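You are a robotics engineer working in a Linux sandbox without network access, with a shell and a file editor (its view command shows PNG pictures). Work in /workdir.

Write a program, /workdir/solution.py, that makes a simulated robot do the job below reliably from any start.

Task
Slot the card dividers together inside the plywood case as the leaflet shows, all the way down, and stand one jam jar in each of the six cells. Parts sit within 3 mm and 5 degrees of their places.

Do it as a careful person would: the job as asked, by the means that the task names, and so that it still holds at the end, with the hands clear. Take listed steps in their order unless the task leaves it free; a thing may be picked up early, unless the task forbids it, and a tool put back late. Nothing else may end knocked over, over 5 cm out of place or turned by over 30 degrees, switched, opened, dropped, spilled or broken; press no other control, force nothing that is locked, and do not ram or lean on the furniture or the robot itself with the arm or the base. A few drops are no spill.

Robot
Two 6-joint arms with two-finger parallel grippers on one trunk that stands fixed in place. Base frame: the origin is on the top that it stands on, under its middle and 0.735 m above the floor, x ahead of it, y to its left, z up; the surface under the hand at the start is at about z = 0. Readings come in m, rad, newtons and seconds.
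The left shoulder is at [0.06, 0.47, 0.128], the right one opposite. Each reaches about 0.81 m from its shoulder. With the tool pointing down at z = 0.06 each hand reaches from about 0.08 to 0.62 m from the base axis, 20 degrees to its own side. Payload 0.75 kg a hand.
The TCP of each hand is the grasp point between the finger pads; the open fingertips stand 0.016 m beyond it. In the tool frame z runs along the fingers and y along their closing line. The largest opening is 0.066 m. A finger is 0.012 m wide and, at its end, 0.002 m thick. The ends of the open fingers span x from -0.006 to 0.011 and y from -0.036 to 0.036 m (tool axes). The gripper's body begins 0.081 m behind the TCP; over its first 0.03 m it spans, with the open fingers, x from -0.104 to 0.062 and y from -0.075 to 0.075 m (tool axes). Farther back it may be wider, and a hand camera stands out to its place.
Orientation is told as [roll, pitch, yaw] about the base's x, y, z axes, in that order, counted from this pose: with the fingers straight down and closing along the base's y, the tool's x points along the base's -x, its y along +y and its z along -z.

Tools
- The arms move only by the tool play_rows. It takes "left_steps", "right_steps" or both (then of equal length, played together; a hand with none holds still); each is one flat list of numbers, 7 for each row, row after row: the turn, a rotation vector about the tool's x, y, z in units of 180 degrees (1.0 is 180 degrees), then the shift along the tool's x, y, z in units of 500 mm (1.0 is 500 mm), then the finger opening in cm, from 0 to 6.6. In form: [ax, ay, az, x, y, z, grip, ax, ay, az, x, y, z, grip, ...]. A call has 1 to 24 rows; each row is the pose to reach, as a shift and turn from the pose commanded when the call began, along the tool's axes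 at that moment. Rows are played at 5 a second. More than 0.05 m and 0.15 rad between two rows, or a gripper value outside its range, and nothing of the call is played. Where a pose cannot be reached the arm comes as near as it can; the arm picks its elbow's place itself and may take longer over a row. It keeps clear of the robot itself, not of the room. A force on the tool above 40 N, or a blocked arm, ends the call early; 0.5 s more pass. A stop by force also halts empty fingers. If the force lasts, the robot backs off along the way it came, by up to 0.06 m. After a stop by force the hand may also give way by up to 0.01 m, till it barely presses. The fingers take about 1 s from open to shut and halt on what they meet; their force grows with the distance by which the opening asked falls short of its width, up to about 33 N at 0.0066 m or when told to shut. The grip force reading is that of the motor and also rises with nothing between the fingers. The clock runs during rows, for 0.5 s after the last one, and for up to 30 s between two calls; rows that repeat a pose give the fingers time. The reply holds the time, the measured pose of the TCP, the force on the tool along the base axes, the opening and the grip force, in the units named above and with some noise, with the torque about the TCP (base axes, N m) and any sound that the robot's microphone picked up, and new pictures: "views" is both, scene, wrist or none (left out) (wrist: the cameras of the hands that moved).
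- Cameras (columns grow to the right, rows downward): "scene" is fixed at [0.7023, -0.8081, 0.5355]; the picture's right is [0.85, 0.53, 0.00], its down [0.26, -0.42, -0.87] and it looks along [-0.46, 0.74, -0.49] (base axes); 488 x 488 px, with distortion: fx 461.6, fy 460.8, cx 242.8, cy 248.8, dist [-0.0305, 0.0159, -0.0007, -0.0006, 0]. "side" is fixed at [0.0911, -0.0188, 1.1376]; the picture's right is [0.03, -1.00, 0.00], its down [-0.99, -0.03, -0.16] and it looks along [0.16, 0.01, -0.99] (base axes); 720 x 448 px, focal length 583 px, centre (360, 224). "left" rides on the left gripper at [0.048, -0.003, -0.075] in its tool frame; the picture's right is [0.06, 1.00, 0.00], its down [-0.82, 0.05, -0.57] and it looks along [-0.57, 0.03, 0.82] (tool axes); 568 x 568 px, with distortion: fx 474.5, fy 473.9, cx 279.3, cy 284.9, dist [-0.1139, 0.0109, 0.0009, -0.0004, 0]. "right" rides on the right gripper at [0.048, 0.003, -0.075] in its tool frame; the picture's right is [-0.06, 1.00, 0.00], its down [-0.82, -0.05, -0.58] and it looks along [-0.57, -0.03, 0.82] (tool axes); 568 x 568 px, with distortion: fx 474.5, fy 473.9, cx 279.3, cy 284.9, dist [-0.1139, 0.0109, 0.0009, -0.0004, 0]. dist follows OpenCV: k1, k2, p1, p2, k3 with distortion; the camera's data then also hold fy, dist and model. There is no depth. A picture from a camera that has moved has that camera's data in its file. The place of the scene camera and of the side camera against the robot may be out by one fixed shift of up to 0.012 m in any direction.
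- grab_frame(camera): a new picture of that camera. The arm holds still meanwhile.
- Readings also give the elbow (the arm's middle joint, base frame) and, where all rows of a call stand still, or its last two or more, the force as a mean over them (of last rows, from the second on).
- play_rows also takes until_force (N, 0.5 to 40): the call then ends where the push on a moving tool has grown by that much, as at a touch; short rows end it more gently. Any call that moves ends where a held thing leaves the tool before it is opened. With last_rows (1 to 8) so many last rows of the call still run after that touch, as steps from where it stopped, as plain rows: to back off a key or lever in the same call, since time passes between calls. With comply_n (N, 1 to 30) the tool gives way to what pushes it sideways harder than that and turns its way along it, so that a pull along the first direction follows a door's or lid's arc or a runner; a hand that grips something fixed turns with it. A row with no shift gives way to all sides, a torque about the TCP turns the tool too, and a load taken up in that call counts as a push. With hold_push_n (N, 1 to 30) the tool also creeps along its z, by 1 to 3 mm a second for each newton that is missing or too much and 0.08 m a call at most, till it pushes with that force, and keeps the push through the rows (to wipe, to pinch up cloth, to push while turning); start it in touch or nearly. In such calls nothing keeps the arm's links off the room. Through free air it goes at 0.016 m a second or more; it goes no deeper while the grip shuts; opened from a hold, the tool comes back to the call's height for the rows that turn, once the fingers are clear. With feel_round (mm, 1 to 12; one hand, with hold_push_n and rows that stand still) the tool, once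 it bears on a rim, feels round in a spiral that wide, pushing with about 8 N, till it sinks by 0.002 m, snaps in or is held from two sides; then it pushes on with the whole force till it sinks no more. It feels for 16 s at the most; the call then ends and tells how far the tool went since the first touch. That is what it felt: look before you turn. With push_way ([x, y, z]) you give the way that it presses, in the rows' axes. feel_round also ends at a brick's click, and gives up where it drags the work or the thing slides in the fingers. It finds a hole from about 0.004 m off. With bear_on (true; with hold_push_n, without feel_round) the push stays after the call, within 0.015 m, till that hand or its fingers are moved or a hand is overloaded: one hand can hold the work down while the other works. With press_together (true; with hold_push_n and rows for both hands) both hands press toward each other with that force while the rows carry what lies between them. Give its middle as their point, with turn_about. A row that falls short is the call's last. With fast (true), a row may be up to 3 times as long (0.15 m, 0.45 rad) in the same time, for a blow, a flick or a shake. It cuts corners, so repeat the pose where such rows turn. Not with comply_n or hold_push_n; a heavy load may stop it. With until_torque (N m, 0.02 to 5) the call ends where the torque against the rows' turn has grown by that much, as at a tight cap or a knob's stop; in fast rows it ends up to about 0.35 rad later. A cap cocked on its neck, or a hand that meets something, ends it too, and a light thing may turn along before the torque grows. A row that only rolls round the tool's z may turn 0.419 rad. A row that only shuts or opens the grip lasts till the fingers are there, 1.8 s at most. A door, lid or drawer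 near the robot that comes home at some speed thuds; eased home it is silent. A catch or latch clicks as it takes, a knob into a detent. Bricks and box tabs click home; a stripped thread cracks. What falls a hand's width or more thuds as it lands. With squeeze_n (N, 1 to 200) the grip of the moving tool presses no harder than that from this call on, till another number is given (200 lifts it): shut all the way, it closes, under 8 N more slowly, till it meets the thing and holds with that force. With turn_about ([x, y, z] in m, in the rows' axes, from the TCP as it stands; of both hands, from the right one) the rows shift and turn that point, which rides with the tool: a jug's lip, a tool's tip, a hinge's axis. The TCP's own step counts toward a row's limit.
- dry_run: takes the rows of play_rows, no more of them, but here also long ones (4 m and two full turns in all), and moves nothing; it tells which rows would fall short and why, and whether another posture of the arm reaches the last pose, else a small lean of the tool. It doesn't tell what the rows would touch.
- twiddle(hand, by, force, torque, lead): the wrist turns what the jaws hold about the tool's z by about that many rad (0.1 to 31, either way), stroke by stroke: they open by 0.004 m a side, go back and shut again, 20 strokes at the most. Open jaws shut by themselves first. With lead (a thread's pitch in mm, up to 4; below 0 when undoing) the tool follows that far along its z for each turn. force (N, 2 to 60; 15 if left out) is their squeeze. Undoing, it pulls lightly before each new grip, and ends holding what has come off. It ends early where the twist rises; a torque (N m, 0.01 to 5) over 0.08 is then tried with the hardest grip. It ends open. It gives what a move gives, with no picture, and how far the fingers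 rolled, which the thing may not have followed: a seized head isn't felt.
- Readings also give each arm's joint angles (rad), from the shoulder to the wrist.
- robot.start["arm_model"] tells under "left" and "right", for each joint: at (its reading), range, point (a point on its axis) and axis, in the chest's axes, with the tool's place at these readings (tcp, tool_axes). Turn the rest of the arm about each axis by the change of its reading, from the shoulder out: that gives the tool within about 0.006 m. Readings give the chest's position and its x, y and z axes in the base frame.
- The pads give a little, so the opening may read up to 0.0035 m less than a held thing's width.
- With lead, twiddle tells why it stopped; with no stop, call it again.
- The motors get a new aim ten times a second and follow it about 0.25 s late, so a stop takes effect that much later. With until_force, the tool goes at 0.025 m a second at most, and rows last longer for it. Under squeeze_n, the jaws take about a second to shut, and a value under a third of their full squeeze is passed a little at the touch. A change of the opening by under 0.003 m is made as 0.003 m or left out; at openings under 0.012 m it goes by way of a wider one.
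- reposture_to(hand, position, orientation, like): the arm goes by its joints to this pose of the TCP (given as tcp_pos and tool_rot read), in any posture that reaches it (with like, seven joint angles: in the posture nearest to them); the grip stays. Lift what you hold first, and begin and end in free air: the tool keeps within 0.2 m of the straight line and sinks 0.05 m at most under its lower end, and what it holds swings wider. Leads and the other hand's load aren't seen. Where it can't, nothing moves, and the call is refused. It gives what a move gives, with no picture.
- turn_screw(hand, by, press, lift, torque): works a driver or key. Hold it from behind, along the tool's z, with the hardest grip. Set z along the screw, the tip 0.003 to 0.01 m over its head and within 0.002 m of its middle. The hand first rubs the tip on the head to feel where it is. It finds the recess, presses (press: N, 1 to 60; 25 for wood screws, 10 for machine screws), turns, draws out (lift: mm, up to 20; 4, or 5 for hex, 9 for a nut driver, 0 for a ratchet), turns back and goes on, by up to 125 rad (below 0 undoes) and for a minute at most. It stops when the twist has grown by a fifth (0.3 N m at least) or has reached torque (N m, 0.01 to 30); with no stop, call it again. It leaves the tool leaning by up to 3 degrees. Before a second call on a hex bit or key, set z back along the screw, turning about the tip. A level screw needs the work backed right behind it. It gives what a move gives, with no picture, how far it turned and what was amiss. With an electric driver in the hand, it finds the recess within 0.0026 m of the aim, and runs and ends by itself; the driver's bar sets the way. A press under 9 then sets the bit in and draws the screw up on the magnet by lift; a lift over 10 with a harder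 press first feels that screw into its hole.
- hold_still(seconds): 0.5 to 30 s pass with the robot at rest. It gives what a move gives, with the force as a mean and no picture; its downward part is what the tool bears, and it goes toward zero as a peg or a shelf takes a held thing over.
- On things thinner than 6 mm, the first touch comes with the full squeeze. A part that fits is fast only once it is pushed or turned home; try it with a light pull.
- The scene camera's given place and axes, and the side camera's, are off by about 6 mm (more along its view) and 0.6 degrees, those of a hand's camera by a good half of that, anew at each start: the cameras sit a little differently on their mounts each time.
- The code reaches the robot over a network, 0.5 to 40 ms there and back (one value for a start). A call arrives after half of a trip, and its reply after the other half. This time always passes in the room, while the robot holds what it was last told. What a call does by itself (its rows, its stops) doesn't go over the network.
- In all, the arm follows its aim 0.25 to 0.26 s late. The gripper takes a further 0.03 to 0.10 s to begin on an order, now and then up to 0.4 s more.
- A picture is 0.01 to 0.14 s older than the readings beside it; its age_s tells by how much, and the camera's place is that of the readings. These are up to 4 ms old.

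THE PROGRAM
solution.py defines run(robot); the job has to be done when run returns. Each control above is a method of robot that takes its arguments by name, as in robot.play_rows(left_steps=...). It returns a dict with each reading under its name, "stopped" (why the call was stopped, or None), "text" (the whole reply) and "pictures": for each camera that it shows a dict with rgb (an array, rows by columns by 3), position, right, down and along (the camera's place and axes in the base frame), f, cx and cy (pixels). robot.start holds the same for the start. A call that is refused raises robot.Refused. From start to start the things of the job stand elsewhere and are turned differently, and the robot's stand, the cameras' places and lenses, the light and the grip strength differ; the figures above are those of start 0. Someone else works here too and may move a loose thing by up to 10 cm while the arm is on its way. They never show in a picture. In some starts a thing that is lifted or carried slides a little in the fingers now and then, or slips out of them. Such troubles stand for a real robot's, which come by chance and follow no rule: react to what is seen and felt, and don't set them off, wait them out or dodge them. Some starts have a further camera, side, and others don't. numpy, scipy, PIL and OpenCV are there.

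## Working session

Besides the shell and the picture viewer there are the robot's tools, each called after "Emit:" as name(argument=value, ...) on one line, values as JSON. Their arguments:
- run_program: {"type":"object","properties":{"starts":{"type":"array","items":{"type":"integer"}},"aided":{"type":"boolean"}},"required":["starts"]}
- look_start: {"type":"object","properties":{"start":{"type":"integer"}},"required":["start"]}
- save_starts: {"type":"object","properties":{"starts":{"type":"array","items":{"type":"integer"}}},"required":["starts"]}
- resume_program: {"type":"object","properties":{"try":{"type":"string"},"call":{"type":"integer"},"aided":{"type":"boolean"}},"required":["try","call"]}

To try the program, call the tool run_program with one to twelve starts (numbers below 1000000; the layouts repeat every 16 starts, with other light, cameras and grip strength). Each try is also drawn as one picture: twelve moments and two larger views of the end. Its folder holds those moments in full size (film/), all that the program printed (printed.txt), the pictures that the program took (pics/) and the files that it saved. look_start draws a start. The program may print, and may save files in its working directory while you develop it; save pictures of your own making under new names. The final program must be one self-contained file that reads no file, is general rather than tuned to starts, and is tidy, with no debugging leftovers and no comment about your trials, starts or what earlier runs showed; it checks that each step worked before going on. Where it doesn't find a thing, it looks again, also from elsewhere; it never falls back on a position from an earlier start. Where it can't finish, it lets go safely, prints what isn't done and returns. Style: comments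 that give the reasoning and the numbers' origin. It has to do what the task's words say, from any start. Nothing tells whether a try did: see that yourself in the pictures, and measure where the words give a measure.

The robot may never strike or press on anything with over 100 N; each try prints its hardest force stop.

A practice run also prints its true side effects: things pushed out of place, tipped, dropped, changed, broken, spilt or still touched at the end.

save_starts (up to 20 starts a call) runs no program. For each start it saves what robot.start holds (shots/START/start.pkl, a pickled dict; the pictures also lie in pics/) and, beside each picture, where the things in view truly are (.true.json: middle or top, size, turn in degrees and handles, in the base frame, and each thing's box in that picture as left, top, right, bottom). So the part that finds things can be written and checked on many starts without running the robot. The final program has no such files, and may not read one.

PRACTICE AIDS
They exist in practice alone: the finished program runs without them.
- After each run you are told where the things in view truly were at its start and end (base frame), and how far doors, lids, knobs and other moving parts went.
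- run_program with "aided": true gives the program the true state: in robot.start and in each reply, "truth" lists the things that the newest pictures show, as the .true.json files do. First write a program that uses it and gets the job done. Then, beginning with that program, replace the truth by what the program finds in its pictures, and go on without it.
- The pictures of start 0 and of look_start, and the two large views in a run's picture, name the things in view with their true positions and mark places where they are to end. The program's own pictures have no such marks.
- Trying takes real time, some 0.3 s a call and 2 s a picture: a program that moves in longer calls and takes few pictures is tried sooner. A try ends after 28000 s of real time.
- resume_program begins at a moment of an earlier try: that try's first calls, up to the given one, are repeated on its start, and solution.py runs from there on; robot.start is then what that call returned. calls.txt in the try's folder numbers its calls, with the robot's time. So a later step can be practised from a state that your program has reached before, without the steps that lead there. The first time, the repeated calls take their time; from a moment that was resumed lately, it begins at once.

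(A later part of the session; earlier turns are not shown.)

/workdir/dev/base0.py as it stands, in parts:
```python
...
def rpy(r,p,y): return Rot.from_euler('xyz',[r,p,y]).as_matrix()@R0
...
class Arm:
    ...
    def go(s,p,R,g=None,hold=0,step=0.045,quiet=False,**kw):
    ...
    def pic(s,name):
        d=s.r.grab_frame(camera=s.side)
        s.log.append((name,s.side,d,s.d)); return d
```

Emit:
run_program(starts=[3], aided=true)

```text
start 3: the program ran to its end; ended at 39 s after 48 calls; force stops 0; side effects: none; picture: runs/003_start3/film.png
truly, at the start (base frame, m): plywood jar case middle [0.232, 0.098, 0.05], turned 12.0 degrees; long divider middle [0.299, 0.347, 0.041], turned -27.0 degrees; long divider middle [0.283, 0.315, 0.041], turned -27.0 degrees; long divider middle [0.267, 0.283, 0.041], turned -27.0 degrees; cross divider middle [0.306, 0.586, 0.041], turned 5.0 degrees; cross divider middle [0.309, 0.551, 0.041], turned 5.0 degrees; cross divider middle [0.312, 0.515, 0.041], turned 5.0 degrees; cross divider middle [0.315, 0.479, 0.041], turned 5.0 degrees; plum jam jar middle [0.167, -0.09, 0.044], turned -28.0 degrees; plum jam jar middle [0.105, -0.234, 0.044], turned -156.0 degrees; plum jam jar middle [0.37, -0.329, 0.044], turned 176.0 degrees; plum jam jar middle [0.284, -0.193, 0.044], turned 158.0 degrees; plum jam jar middle [0.429, 0.142, 0.044], turned -103.0 degrees; plum jam jar middle [0.356, -0.086, 0.044], turned -129.0 degrees; narrow divider stand middle [0.283, 0.315, 0.012], turned -117.0 degrees; masking tape roll middle [0.7, -0.42, 0.012], turned -65.0 degrees
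truly, at the end (base frame, m): plywood jar case middle [0.232, 0.098, 0.05], turned 12.0 degrees; long divider middle [0.299, 0.347, 0.041], turned -27.0 degrees; long divider middle [0.283, 0.315, 0.041], turned -27.0 degrees; long divider middle [0.267, 0.283, 0.041], turned -27.0 degrees; cross divider middle [0.306, 0.586, 0.041], turned 5.0 degrees; cross divider middle [0.309, 0.551, 0.041], turned 5.0 degrees; cross divider middle [0.312, 0.515, 0.041], turned 5.0 degrees; cross divider middle [0.315, 0.479, 0.041], turned 5.0 degrees; plum jam jar middle [0.167, -0.09, 0.044], turned -28.0 degrees; plum jam jar middle [0.105, -0.234, 0.044], turned -156.0 degrees; plum jam jar middle [0.37, -0.329, 0.044], turned 176.0 degrees; plum jam jar middle [0.284, -0.193, 0.044], turned 158.0 degrees; plum jam jar middle [0.429, 0.142, 0.044], turned -103.0 degrees; plum jam jar middle [0.356, -0.086, 0.044], turned -129.0 degrees; wide divider stand middle [0.311, 0.533, 0.012], turned -85.0 degrees; masking tape roll middle [0.7, -0.42, 0.012], turned -65.0 degrees
  0.19] F [-1.1, -1.5, 3.3] None
left go [0.232 0.098 0.2  ] err [  1.   -0.9 -10.6] [ 1.6  -0.12 -0.11] F [-1.3, -0.8, -4.1] None
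left go [0.2117 0.3513 0.2   ] err [ 2.3 -3.8  0.6] [-0.08 -0.41  0.13] F [2.3, -3.0, 2.4] None
left go [0.283 0.315 0.11 ] err [-3.9 -1.3  0.4] [ 0.26 -0.    0.13] F [-3.2, 1.9, -1.3] None
left go [0.2194 0.1903 0.17  ] err [ 0.8  2.2 -2.2] [ 0.23  0.01 -0.18] F [-2.0, 5.6, -2.8] None
left go [0.3001 0.2165 0.125 ] err [-0.1 -0.6  3.4] [-0.18 -0.29  0.25] F [0.2, -0.5, 4.0] None
left go [0.3272 0.2476 0.1   ] err [-0.7 -2.7  3.8] [-0.26 -0.31  0.24] F [0.1, -0.5, 2.7] None
left go [0.283 0.315 0.2  ] err [ 0.6 -0.6 -3.7] [ 0.28  0.18 -0.09] F [3.4, -3.5, 0.1] None
left go [0.2605 0.5284 0.2   ] err [-1.4 -2.2 -2.7] [-0.81  0.04 -0.01] F [-3.7, -0.4, -3.7] None
left go [0.3119 0.5149 0.11  ] err [ 0.4 -1.1  2.2] [-0.54 -0.45 -0.07] F [0.5, 0.5, 3.1] None
left go [0.3106 0.5288 0.2   ] err [-1.4 -1.6 -7.1] [-0.83  1.07  0.18] F [0.7, -0.1, -4.0] None
left go [0.295  0.7081 0.12  ] err [-1.8 -2.7 -5.8] [-1.02  0.3   0.21] F [-4.2, -5.6, -1.0] None
left go [0.3409 0.6419 0.06  ] err [ 0.5 -0.6  2.4] [-0.26 -0.13 -0.44] F [0.5, 1.0, 4.0] None
left go [0.3011 0.6384 0.2   ] err [-1.  -1.9 -9.8] [-1.67  0.51 -0.23] F [-0.5, 0.7, -4.2] None
left go [0.3  0.65 0.2 ] err [-1.8 -4.2 -4.5] [-0.92  0.29 -0.69] F [-5.1, -3.6, -2.7] None
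left go [0.3  0.65 0.2 ] err [-1.7 -3.7 -4.2] [-0.97  0.12 -0.51] F [-3.1, -2.3, -1.6] None
left go [0.3  0.65 0.2 ] err [-1.9 -3.2 -4. ] [-0.92  0.17 -0.11] F [-2.2, -2.0, -1.3] None
left go [0.3  0.65 0.2 ] err [-1.5 -3.3 -3.8] [-0.92  0.12 -0.11] F [-2.4, -1.6, -0.7] None
time_s: 38.6
left_tcp_pos: [0.2985, 0.6467, 0.1962]
left_tool_rot: [-0.016, 0.002, -0.002]
left_force: [-2.4, -1.6, -0.7]
left_mean force: [-2.12, -1.91, -1.06]
left_torque: [0.02, 0.12, 0.01]
left_grip_width: 0.0
left_grasp_force: 20.9
left_joint angles: [-0.646, -0.19, 0.0, 1.888, 0.012, 1.456, -0.649]
left_elbow: [0.0611, 0.471, 0.4341]
right_tcp_pos: [0.3956, -0.4702, 0.2035]
right_tool_rot: [-0.002, 0.017, 0.0]
right_force: [-1.7, -0.5, 0.0]
right_mean force: [-0.38, 0.04, -0.08]
right_torque: [0.04, 0.01, -0.01]
right_grip_width: 0.0659
right_grasp_force: 0.1
right_joint angles: [0.002, -0.065, 0.0, 1.728, -0.002, 1.496, 0.002]
right_elbow: [0.0999, -0.47, 0.4308]
left joints allow a turn about the tool's z of: [2.269, -3.665]
chest position: [-0.0002, -0.0001, 0.128]
chest axes: [[1.0, 0.0, 0.0], [0.0, 1.0, 0.0], [0.0, 0.0, 1.0]]
```

```bash
cd /workdir; head -2 runs/003_start3/printed.txt | cut -c1-900; cat > dev/show.py <<'E'
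import pickle,cv2,numpy as np,sys
def load(p): return [l for l in pickle.load(open(p,'rb')) if l[0]!='go']
if __name__=='__main__':
    log=load(sys.argv[1]); names=sys.argv[3:]; sc=float(sys.argv[2])
    ims=[]
    for n in names:
        l=[l for l in log if l[0]==n][0]
        im=cv2.resize(np.rot90(l[2]['pictures'][l[1]]['rgb'],2),None,fx=sc,fy=sc,interpolation=cv2.INTER_CUBIC)
        cv2.putText(im,n,(5,20),0,0.7,(255,0,0),2); ims.append(im)
    k=2 if len(ims)<=4 else 3
    while len(ims)%k: ims.append(ims[0]*0)
    cv2.imwrite('dev/v.png',np.vstack([np.hstack(ims[i:i+k]) for i in range(0,len(ims),k)])[...,::-1])
E
python3 dev/show.py runs/003_start3/log.pkl 1.0 case_top case_top2 case_al case_al2 case_al3 case_al4 case_al5 case_al6 g0
```

```text
{'stopped': None, 'text': 'every row is in reach', 'every row is in reach': '', 'truth': [{'name': 'plywood jar case', 'centre': [0.232, 0.098, 0.05], 'size': [0.248, 0.186, 0.099], 'yaw': 12.0, 'tilt': 0, 'foot_top_z': [0.0, 0.099]}, {'name': 'long divider', 'centre': [0.299, 0.347, 0.041], 'size': [0.228, 0.003, 0.066], 'yaw': -27.0, 'tilt': 0, 'foot_top_z': [0.008, 0.074]}, {'name': 'long divider', 'centre': [0.283, 0.315, 0.041], 'size': [0.228, 0.003, 0.066], 'yaw': -27.0, 'tilt': 0, 'foot_top_z': [0.008, 0.074]}, {'name': 'long divider', 'centre': [0.267, 0.283, 0.041], 'size': [0.228, 0.003, 0.066], 'yaw': -27.0, 'tilt': 0, 'foot_top_z': [0.008, 0.074]}, {'name': 'cross divider', 'centre': [0.306, 0.586, 0.041], 'size': [0.164, 0.003, 0.066], 'yaw': 5.0, 'tilt': 0, 'foot_top_z': [0.008, 0.074]}, {'name': 'cross divider', 'centre': [0.309, 0.551, 0.041], 'size': [0.164, 0.003, 0.06
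{'stopped': None, 'text': 'left hand would fall short: row 1 (row 1: joint 5 at its end (1 is at the shoulder); short by 0.314 m and 0.0 rad; no clear posture reaches the last pose from here)', 'left hand would fall short': 'row 1 (row 1: joint 5 at its end (1 is at the shoulder); short by 0.314 m and 0.0 rad; no clear posture reaches the last pose from here)', 'truth': [{'name': 'plywood jar case', 'centre': [0.232, 0.098, 0.05], 'size': [0.248, 0.186, 0.099], 'yaw': 12.0, 'tilt': 0, 'foot_top_z': [0.0, 0.099]}, {'name': 'long divider', 'centre': [0.299, 0.347, 0.041], 'size': [0.228, 0.003, 0.066], 'yaw': -27.0, 'tilt': 0, 'foot_top_z': [0.008, 0.074]}, {'name': 'long divider', 'centre': [0.283, 0.315, 0.041], 'size': [0.228, 0.003, 0.066], 'yaw': -27.0, 'tilt': 0, 'foot_top_z': [0.008, 0.074]}, {'name': 'long divider', 'centre': [0.267, 0.283, 0.041], 'size': [0.228, 0.003, 0.066], 'y
```

View /workdir/dev/v.png

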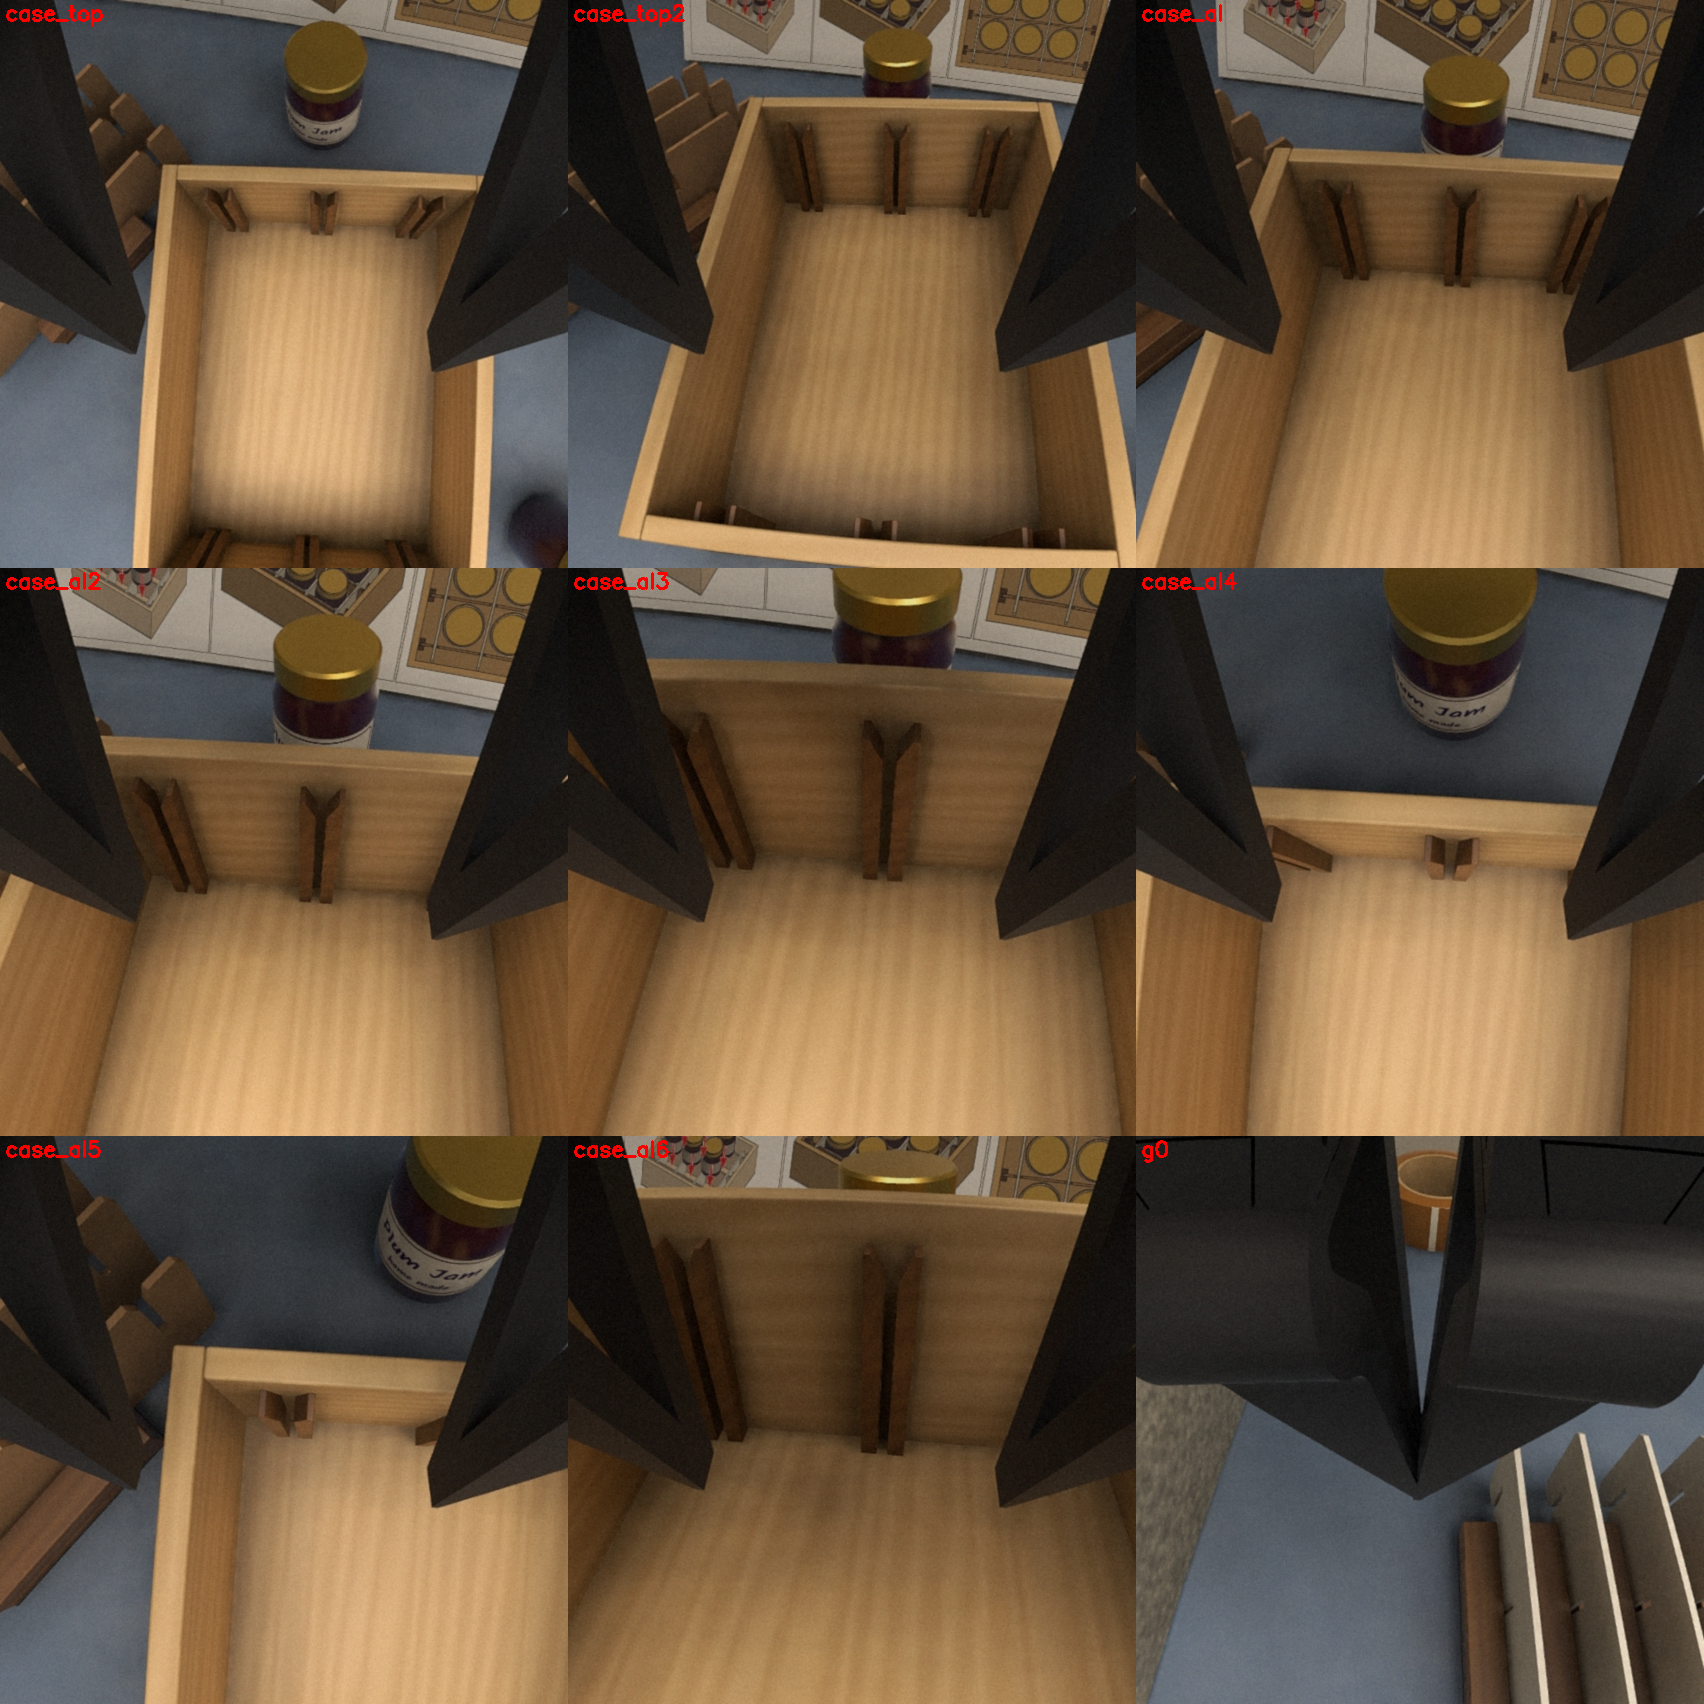

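```bash
cd /workdir; python3 dev/show.py runs/003_start3/log.pkl 1.0 long long2 longside longside2 longside3 cross cross2 crossside crossside2
```

```text
(no output)
```

View /workdir/dev/v.png

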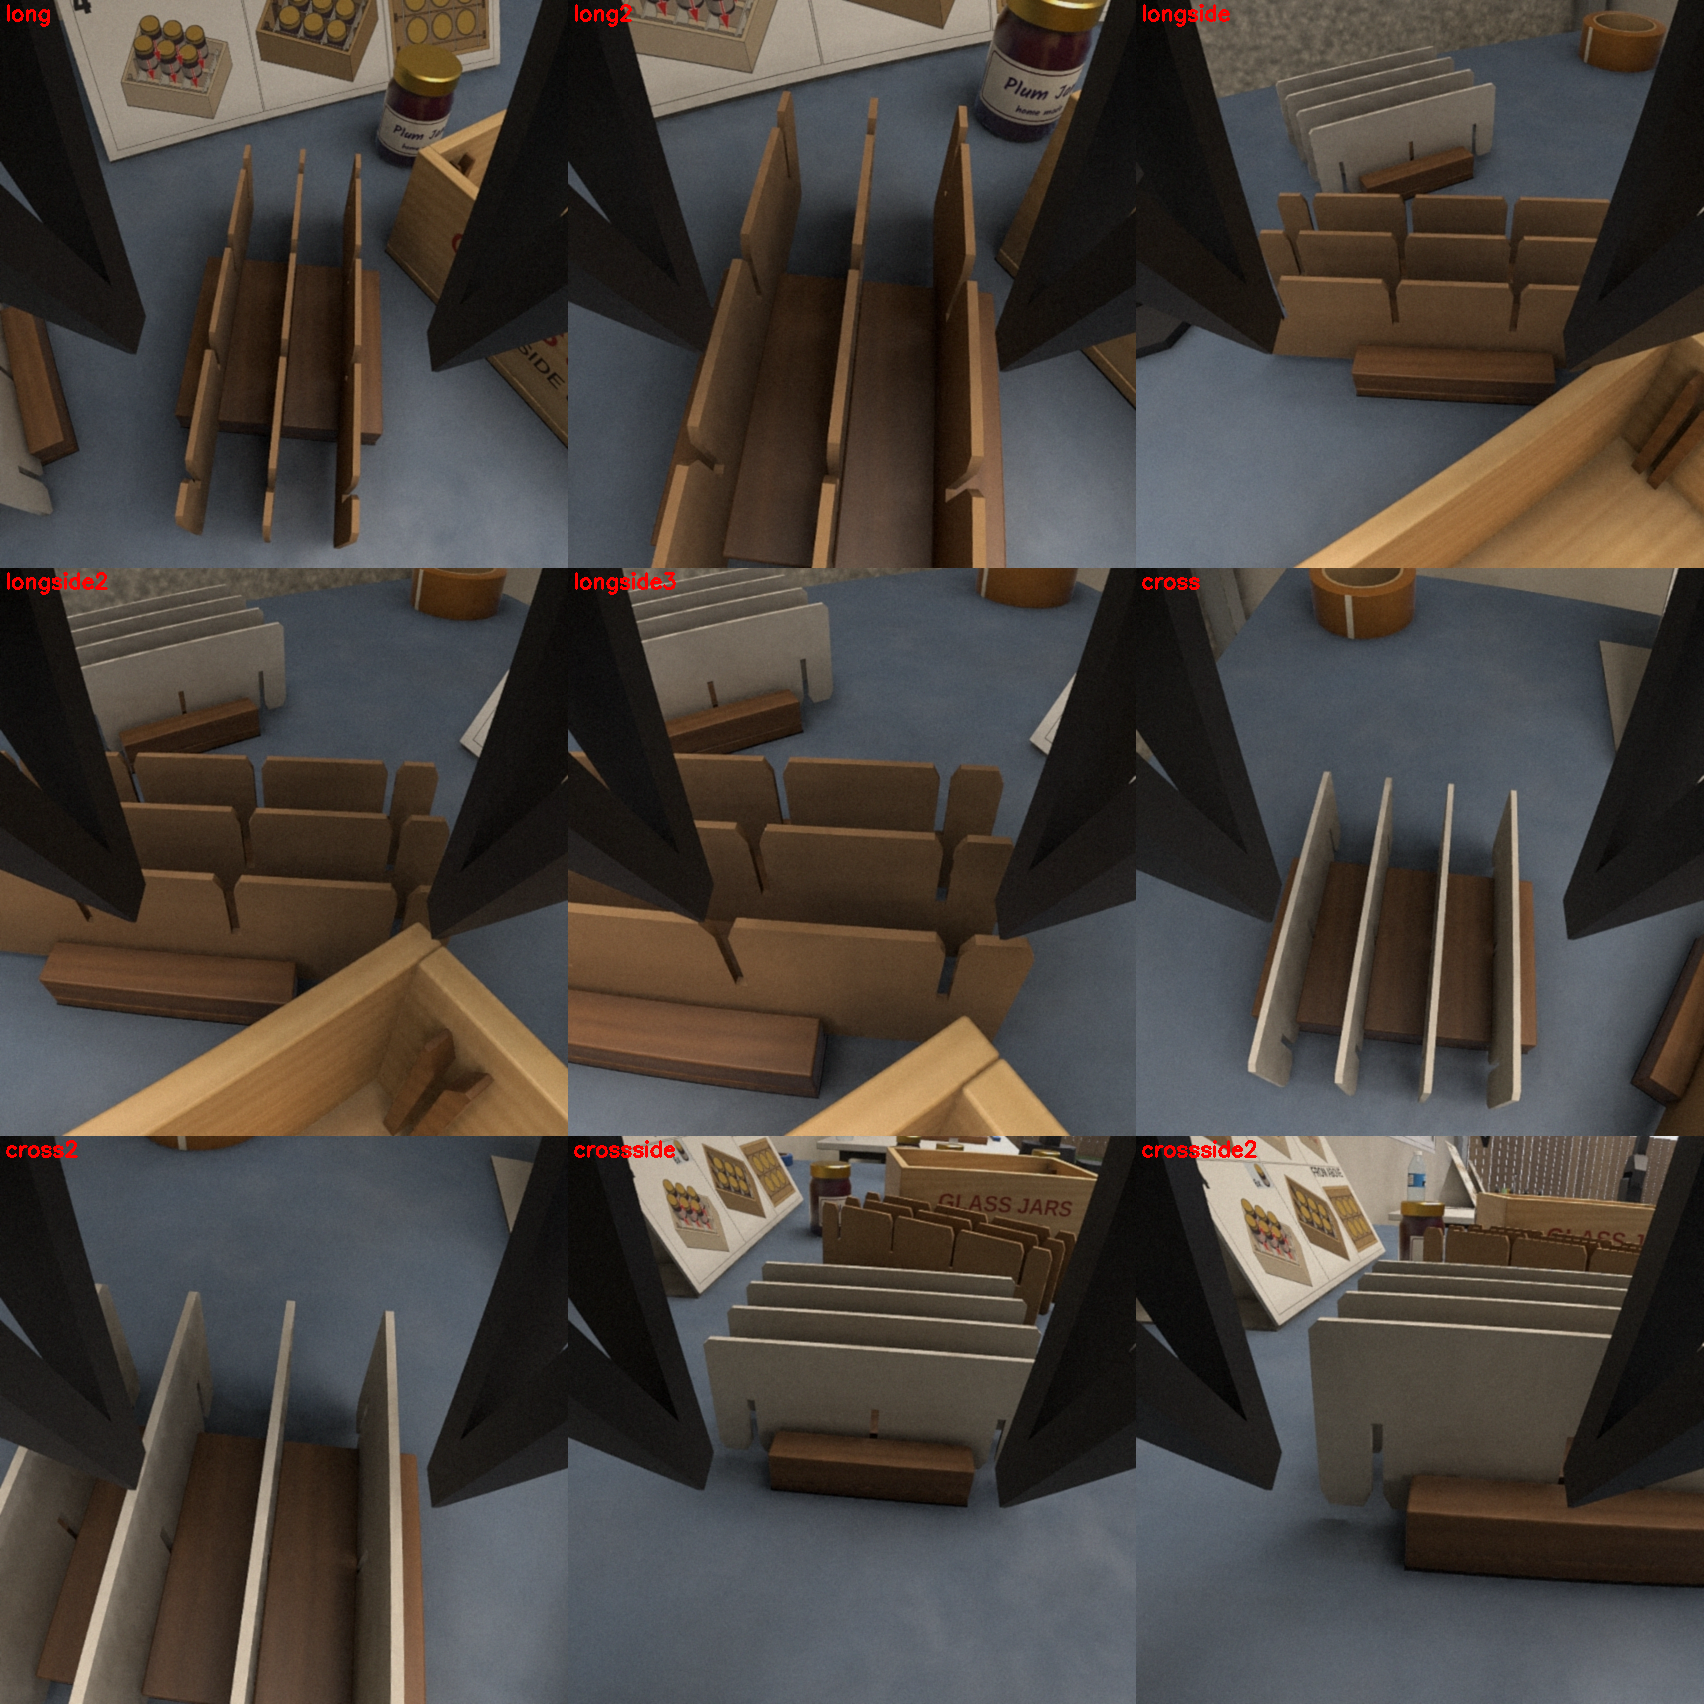

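```bash
cd /workdir
cat > dev/ex2.py <<'E'
def ik(side,p,R):
    sg=1 if side=='left' else -1
    sh=np.array([0.06,0.47*sg,0.128]); w=np.array(p)-0.1997*R[:,2]-sh
    az=np.arctan2(w[1],w[0]); r=np.hypot(w[0],w[1]); d=np.linalg.norm(w)
    a,b=0.3059,0.3
    if d>0.595: return None
    up=np.arctan2(r,w[2])-np.arccos((a*a+d*d-b*b)/(2*a*d)); fo=up+np.pi-np.arccos((a*a+b*b-d*d)/(2*a*b))
    F=Rot.from_euler('ZY',[az,fo]).as_matrix()
    M=F.T@R
    q6=np.arccos(M[2,2]); q5=np.arctan2(M[1,2],M[0,2]); q7=np.arctan2(M[2,1],-M[2,0])
    return np.array([az,up-0.1974,fo-up+0.1974,q5,q6,q7])
def run(robot):
    log=[]
    A={s:Arm(robot,s,log) for s in ('left','right')}
    rng=np.random.default_rng(1)
    t=[t for t in robot.start['truth'] if 'case' in t['name']][0]; c=np.array(t['centre']); print(t)
    log.append(('truth',t,robot.start['arm_model']))
    try:
      for side in ('left','right'):
        o='right' if side=='left' else 'left'; sg=1 if side=='left' else -1
        A[o].go([0.3,-0.45*sg,0.3],rpy(0,0,0))
        arm=A[side]; n=0; last=None
        az=np.arctan2(c[1]-0.47*sg,c[0]-0.06)
        while n<36:
            if last is not None and n%3!=0:
                p=last[0]+rng.normal(0,0.012,3); R=Rot.from_rotvec(rng.normal(0,0.04,3)).as_matrix()@last[1]
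            else:
                R=rpy(rng.normal(0,0.2),rng.uniform(-0.4,0.5),az+rng.uniform(-1.7,1.7))
                along=R@np.array([-0.57,0,0.82]); p=c+rng.normal(0,0.02,3)-along*rng.uniform(0.24,0.36)-R@np.array([0.048,0,-0.075])
            q=ik(side,p,R)
            if q is None or p[2]<0.17 or q[4]>2.1 or abs(q[5])>2.5 or p[0]>0.42 or (p-0.2*R[:,2])[0]<0.15 or p[0]<0.13: continue
            rv=Rot.from_matrix(arm.cR.T@R).as_rotvec()
            if np.linalg.norm(rv)>2.2: continue
            if any((lambda k: k is None or k[4]>2.15)(ik(side,arm.cp+(p-arm.cp)*f,arm.cR@Rot.from_rotvec(rv*f).as_matrix())) for f in (.25,.5,.75)): continue
            d=arm.go(p,R,quiet=True,hold=1); arm.pic('%s%d'%(side[0],n)); n+=1; last=(p,R)
    finally:
      pickle.dump(log,open('log.pkl','wb'))
E
cat dev/base0.py dev/ex2.py > solution.py
```

```text
(no output)
```

Emit:
run_program(starts=[9,6,27], aided=true)

```text
start 9: the program ran to its end; ended at 96 s after 146 calls; force stops 0; side effects: none; picture: runs/004_start9/film.png
truly, at the start (base frame, m): plywood jar case middle [0.258, -0.036, 0.05], turned 10.0 degrees; long divider middle [0.319, 0.222, 0.041], turned -26.0 degrees; long divider middle [0.304, 0.19, 0.041], turned -26.0 degrees; long divider middle [0.288, 0.157, 0.041], turned -26.0 degrees; cross divider middle [0.374, 0.44, 0.041], turned 24.0 degrees; cross divider middle [0.388, 0.407, 0.041], turned 24.0 degrees; cross divider middle [0.402, 0.374, 0.041], turned 24.0 degrees; cross divider middle [0.417, 0.341, 0.041], turned 24.0 degrees; plum jam jar middle [0.251, -0.221, 0.044], turned -71.0 degrees; plum jam jar middle [0.428, -0.41, 0.044], turned 80.0 degrees; plum jam jar middle [0.367, -0.268, 0.044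], turned 27.0 degrees; plum jam jar middle [0.177, -0.339, 0.044], turned -152.0 degrees; plum jam jar middle [0.472, -0.08, 0.044], turned 177.0 degrees; plum jam jar middle [0.316, -0.374, 0.044], turned 134.0 degrees; narrow divider stand middle [0.304, 0.19, 0.012], turned -116.0 degrees; wide divider stand middle [0.395, 0.391, 0.012], turned -66.0 degrees
truly, at the end (base frame, m): plywood jar case middle [0.258, -0.036, 0.05], turned 10.0 degrees; long divider middle [0.319, 0.222, 0.041], turned -26.0 degrees; long divider middle [0.304, 0.19, 0.041], turned -26.0 degrees; long divider middle [0.288, 0.157, 0.041], turned -26.0 degrees; cross divider middle [0.374, 0.44, 0.041], turned 24.0 degrees; cross divider middle [0.388, 0.407, 0.041], turned 24.0 degrees; cross divider middle [0.402, 0.374, 0.041], turned 24.0 degrees; cross divider middle [0.417, 0.341, 0.041], turned 24.0 degrees; plum jam jar middle [0.251, -0.221, 0.044], turned -71.0 degrees; plum jam jar middle [0.428, -0.41, 0.044], turned 80.0 degrees; plum jam jar middle [0.367, -0.268, 0.044], turned 27.0 degrees; plum jam jar middle [0.177, -0.339, 0.044], turned -152.0 degrees; plum jam jar middle [0.472, -0.08, 0.044], turned 177.0 degrees; plum jam jar middle [0.316, -0.374, 0.044], turned 134.0 degrees; wide divider stand middle [0.395, 0.391, 0.012], turned -66.0 degrees; narrow divider stand middle [0.304, 0.19, 0.012], turned -116.0 degrees
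{'name': 'plywood jar case', 'centre': [0.258, -0.036, 0.05], 'size': [0.248, 0.186, 0.099], 'yaw': 10.0, 'tilt': 0, 'foot_top_z': [0.0, 0.099]}
right go [ 0.3  -0.45  0.3 ] err [ 1.7 -0.5 -2.5] [ 0.63  0.11 -0.29] F [4.9, 0.0, 2.4] None
left go [0.3  0.45 0.3 ] err [-1.3  1.4 -2.7] [-0.57  0.4  -0.11] F [3.5, -0.7, 2.8] None

start 6: the program ran to its end; ended at 107 s after 146 calls; force stops 0; side effects: none; picture: runs/004_start6/film.png
truly, at the start (base frame, m): plywood jar case middle [0.308, 0.028, 0.05], turned -85.0 degrees; long divider middle [0.312, 0.274, 0.041], turned -2.0 degrees; long divider middle [0.311, 0.238, 0.041], turned -2.0 degrees; long divider middle [0.31, 0.202, 0.041], turned -2.0 degrees; cross divider middle [0.315, 0.466, 0.041], turned 30.0 degrees; cross divider middle [0.333, 0.435, 0.041], turned 30.0 degrees; cross divider middle [0.35, 0.404, 0.041], turned 30.0 degrees; cross divider middle [0.368, 0.373, 0.041], turned 30.0 degrees; plum jam jar middle [0.15, -0.173, 0.044], turned 138.0 degrees; plum jam jar middle [0.49, -0.375, 0.044], turned -73.0 degrees; plum jam jar middle [0.146, -0.075, 0.044], turned -98.0 degrees; plum jam jar middle [0.25, -0.204, 0.044], turned 122.0 degrees; plum jam jar middle [0.545, -0.201, 0.044], turned 35.0 degrees; plum jam jar middle [0.379, -0.162, 0.044], turned -93.0 degrees; narrow divider stand middle [0.311, 0.238, 0.012], turned -92.0 degrees; wide divider stand middle [0.341, 0.419, 0.012], turned -60.0 degrees
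truly, at the end (base frame, m): plywood jar case middle [0.308, 0.028, 0.05], turned -85.0 degrees; long divider middle [0.312, 0.274, 0.041], turned -2.0 degrees; long divider middle [0.311, 0.238, 0.041], turned -2.0 degrees; long divider middle [0.31, 0.202, 0.041], turned -2.0 degrees; cross divider middle [0.315, 0.466, 0.041], turned 30.0 degrees; cross divider middle [0.333, 0.435, 0.041], turned 30.0 degrees; cross divider middle [0.35, 0.404, 0.041], turned 30.0 degrees; cross divider middle [0.368, 0.373, 0.041], turned 30.0 degrees; plum jam jar middle [0.15, -0.173, 0.044], turned 138.0 degrees; plum jam jar middle [0.49, -0.375, 0.044], turned -73.0 degrees; plum jam jar middle [0.146, -0.075, 0.044], turned -98.0 degrees; plum jam jar middle [0.25, -0.204, 0.044], turned 122.0 degrees; plum jam jar middle [0.545, -0.201, 0.044], turned 35.0 degrees; plum jam jar middle [0.379, -0.162, 0.044], turned -93.0 degrees; wide divider stand middle [0.341, 0.419, 0.012], turned -60.0 degrees; narrow divider stand middle [0.311, 0.238, 0.012], turned -92.0 degrees
{'name': 'plywood jar case', 'centre': [0.308, 0.028, 0.05], 'size': [0.248, 0.186, 0.099], 'yaw': -85.0, 'tilt': 0, 'foot_top_z': [0.0, 0.099]}
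right go [ 0.3  -0.45  0.3 ] err [ 2.  -0.4 -2.2] [ 0.57  0.29 -0.23] F [5.4, 0.5, 1.9] None
left go [0.3  0.45 0.3 ] err [ 0.2 -0.6 -4.2] [-0.75  0.69  0.12] F [2.1, 0.0, -0.8] None

start 27: the program ran to its end; ended at 112 s after 146 calls; force stops 0; side effects: none; picture: runs/004_start27/film.png
truly, at the start (base frame, m): plywood jar case middle [0.307, 0.048, 0.05], turned 173.0 degrees; long divider middle [0.321, 0.274, 0.041], turned -4.0 degrees; long divider middle [0.318, 0.238, 0.041], turned -4.0 degrees; long divider middle [0.315, 0.203, 0.041], turned -4.0 degrees; cross divider middle [0.397, 0.45, 0.041], turned 6.0 degrees; cross divider middle [0.401, 0.415, 0.041], turned 6.0 degrees; cross divider middle [0.405, 0.379, 0.041], turned 6.0 degrees; cross divider middle [0.409, 0.343, 0.041], turned 6.0 degrees; plum jam jar middle [0.187, -0.114, 0.044], turned -13.0 degrees; plum jam jar middle [0.369, -0.42, 0.044], turned -4.0 degrees; plum jam jar middle [0.256, -0.268, 0.044], turned -80.0 degrees; plum jam jar middle [0.414, -0.15, 0.044], turned 3.0 degrees; plum jam jar middle [0.4, -0.245, 0.044], turned 163.0 degrees; plum jam jar middle [0.242, -0.37, 0.044], turned 50.0 degrees; narrow divider stand middle [0.318, 0.238, 0.012], turned -94.0 degrees; leaflet middle [0.633, -0.027, 0.133], turned -95.0 degrees
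truly, at the end (base frame, m): plywood jar case middle [0.307, 0.048, 0.05], turned 173.0 degrees; long divider middle [0.321, 0.274, 0.041], turned -4.0 degrees; long divider middle [0.318, 0.238, 0.041], turned -4.0 degrees; long divider middle [0.315, 0.203, 0.041], turned -4.0 degrees; cross divider middle [0.397, 0.45, 0.041], turned 6.0 degrees; cross divider middle [0.401, 0.415, 0.041], turned 6.0 degrees; cross divider middle [0.405, 0.379, 0.041], turned 6.0 degrees; cross divider middle [0.409, 0.343, 0.041], turned 6.0 degrees; plum jam jar middle [0.187, -0.114, 0.044], turned -13.0 degrees; plum jam jar middle [0.369, -0.42, 0.044], turned -4.0 degrees; plum jam jar middle [0.256, -0.268, 0.044], turned -80.0 degrees; plum jam jar middle [0.414, -0.15, 0.044], turned 3.0 degrees; plum jam jar middle [0.4, -0.245, 0.044], turned 163.0 degrees; plum jam jar middle [0.242, -0.37, 0.044], turned 50.0 degrees; wide divider stand middle [0.403, 0.397, 0.012], turned -84.0 degrees; narrow divider stand middle [0.318, 0.238, 0.012], turned -94.0 degrees
{'name': 'plywood jar case', 'centre': [0.307, 0.048, 0.05], 'size': [0.248, 0.186, 0.099], 'yaw': 173.0, 'tilt': 0, 'foot_top_z': [0.0, 0.099]}
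right go [ 0.3  -0.45  0.3 ] err [ 3.  -0.6  0.9] [ 0.69 -0.23 -0.11] F [5.3, 0.4, 3.2] None
left go [0.3  0.45 0.3 ] err [ 1.1  1.3 -3.1] [-0.8   0.63  0.  ] F [1.4, 0.9, -1.1] None
```

```bash
ls -la --time-style=full-iso /workdir/runs/*/log.pkl
```

```text
-rw-r--r-- 1 agent agent 20385699 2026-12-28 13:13:10.783719089 +0000 /workdir/runs/002_start0/log.pkl
-rw-r--r-- 1 agent agent 20499783 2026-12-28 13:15:47.551724819 +0000 /workdir/runs/003_start3/log.pkl
-rw-r--r-- 1 agent agent 70232714 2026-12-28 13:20:37.871735430 +0000 /workdir/runs/004_start27/log.pkl
-rw-r--r-- 1 agent agent 70233797 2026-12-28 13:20:36.119735366 +0000 /workdir/runs/004_start6/log.pkl
-rw-r--r-- 1 agent agent 70229757 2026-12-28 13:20:28.711735095 +0000 /workdir/runs/004_start9/log.pkl
```

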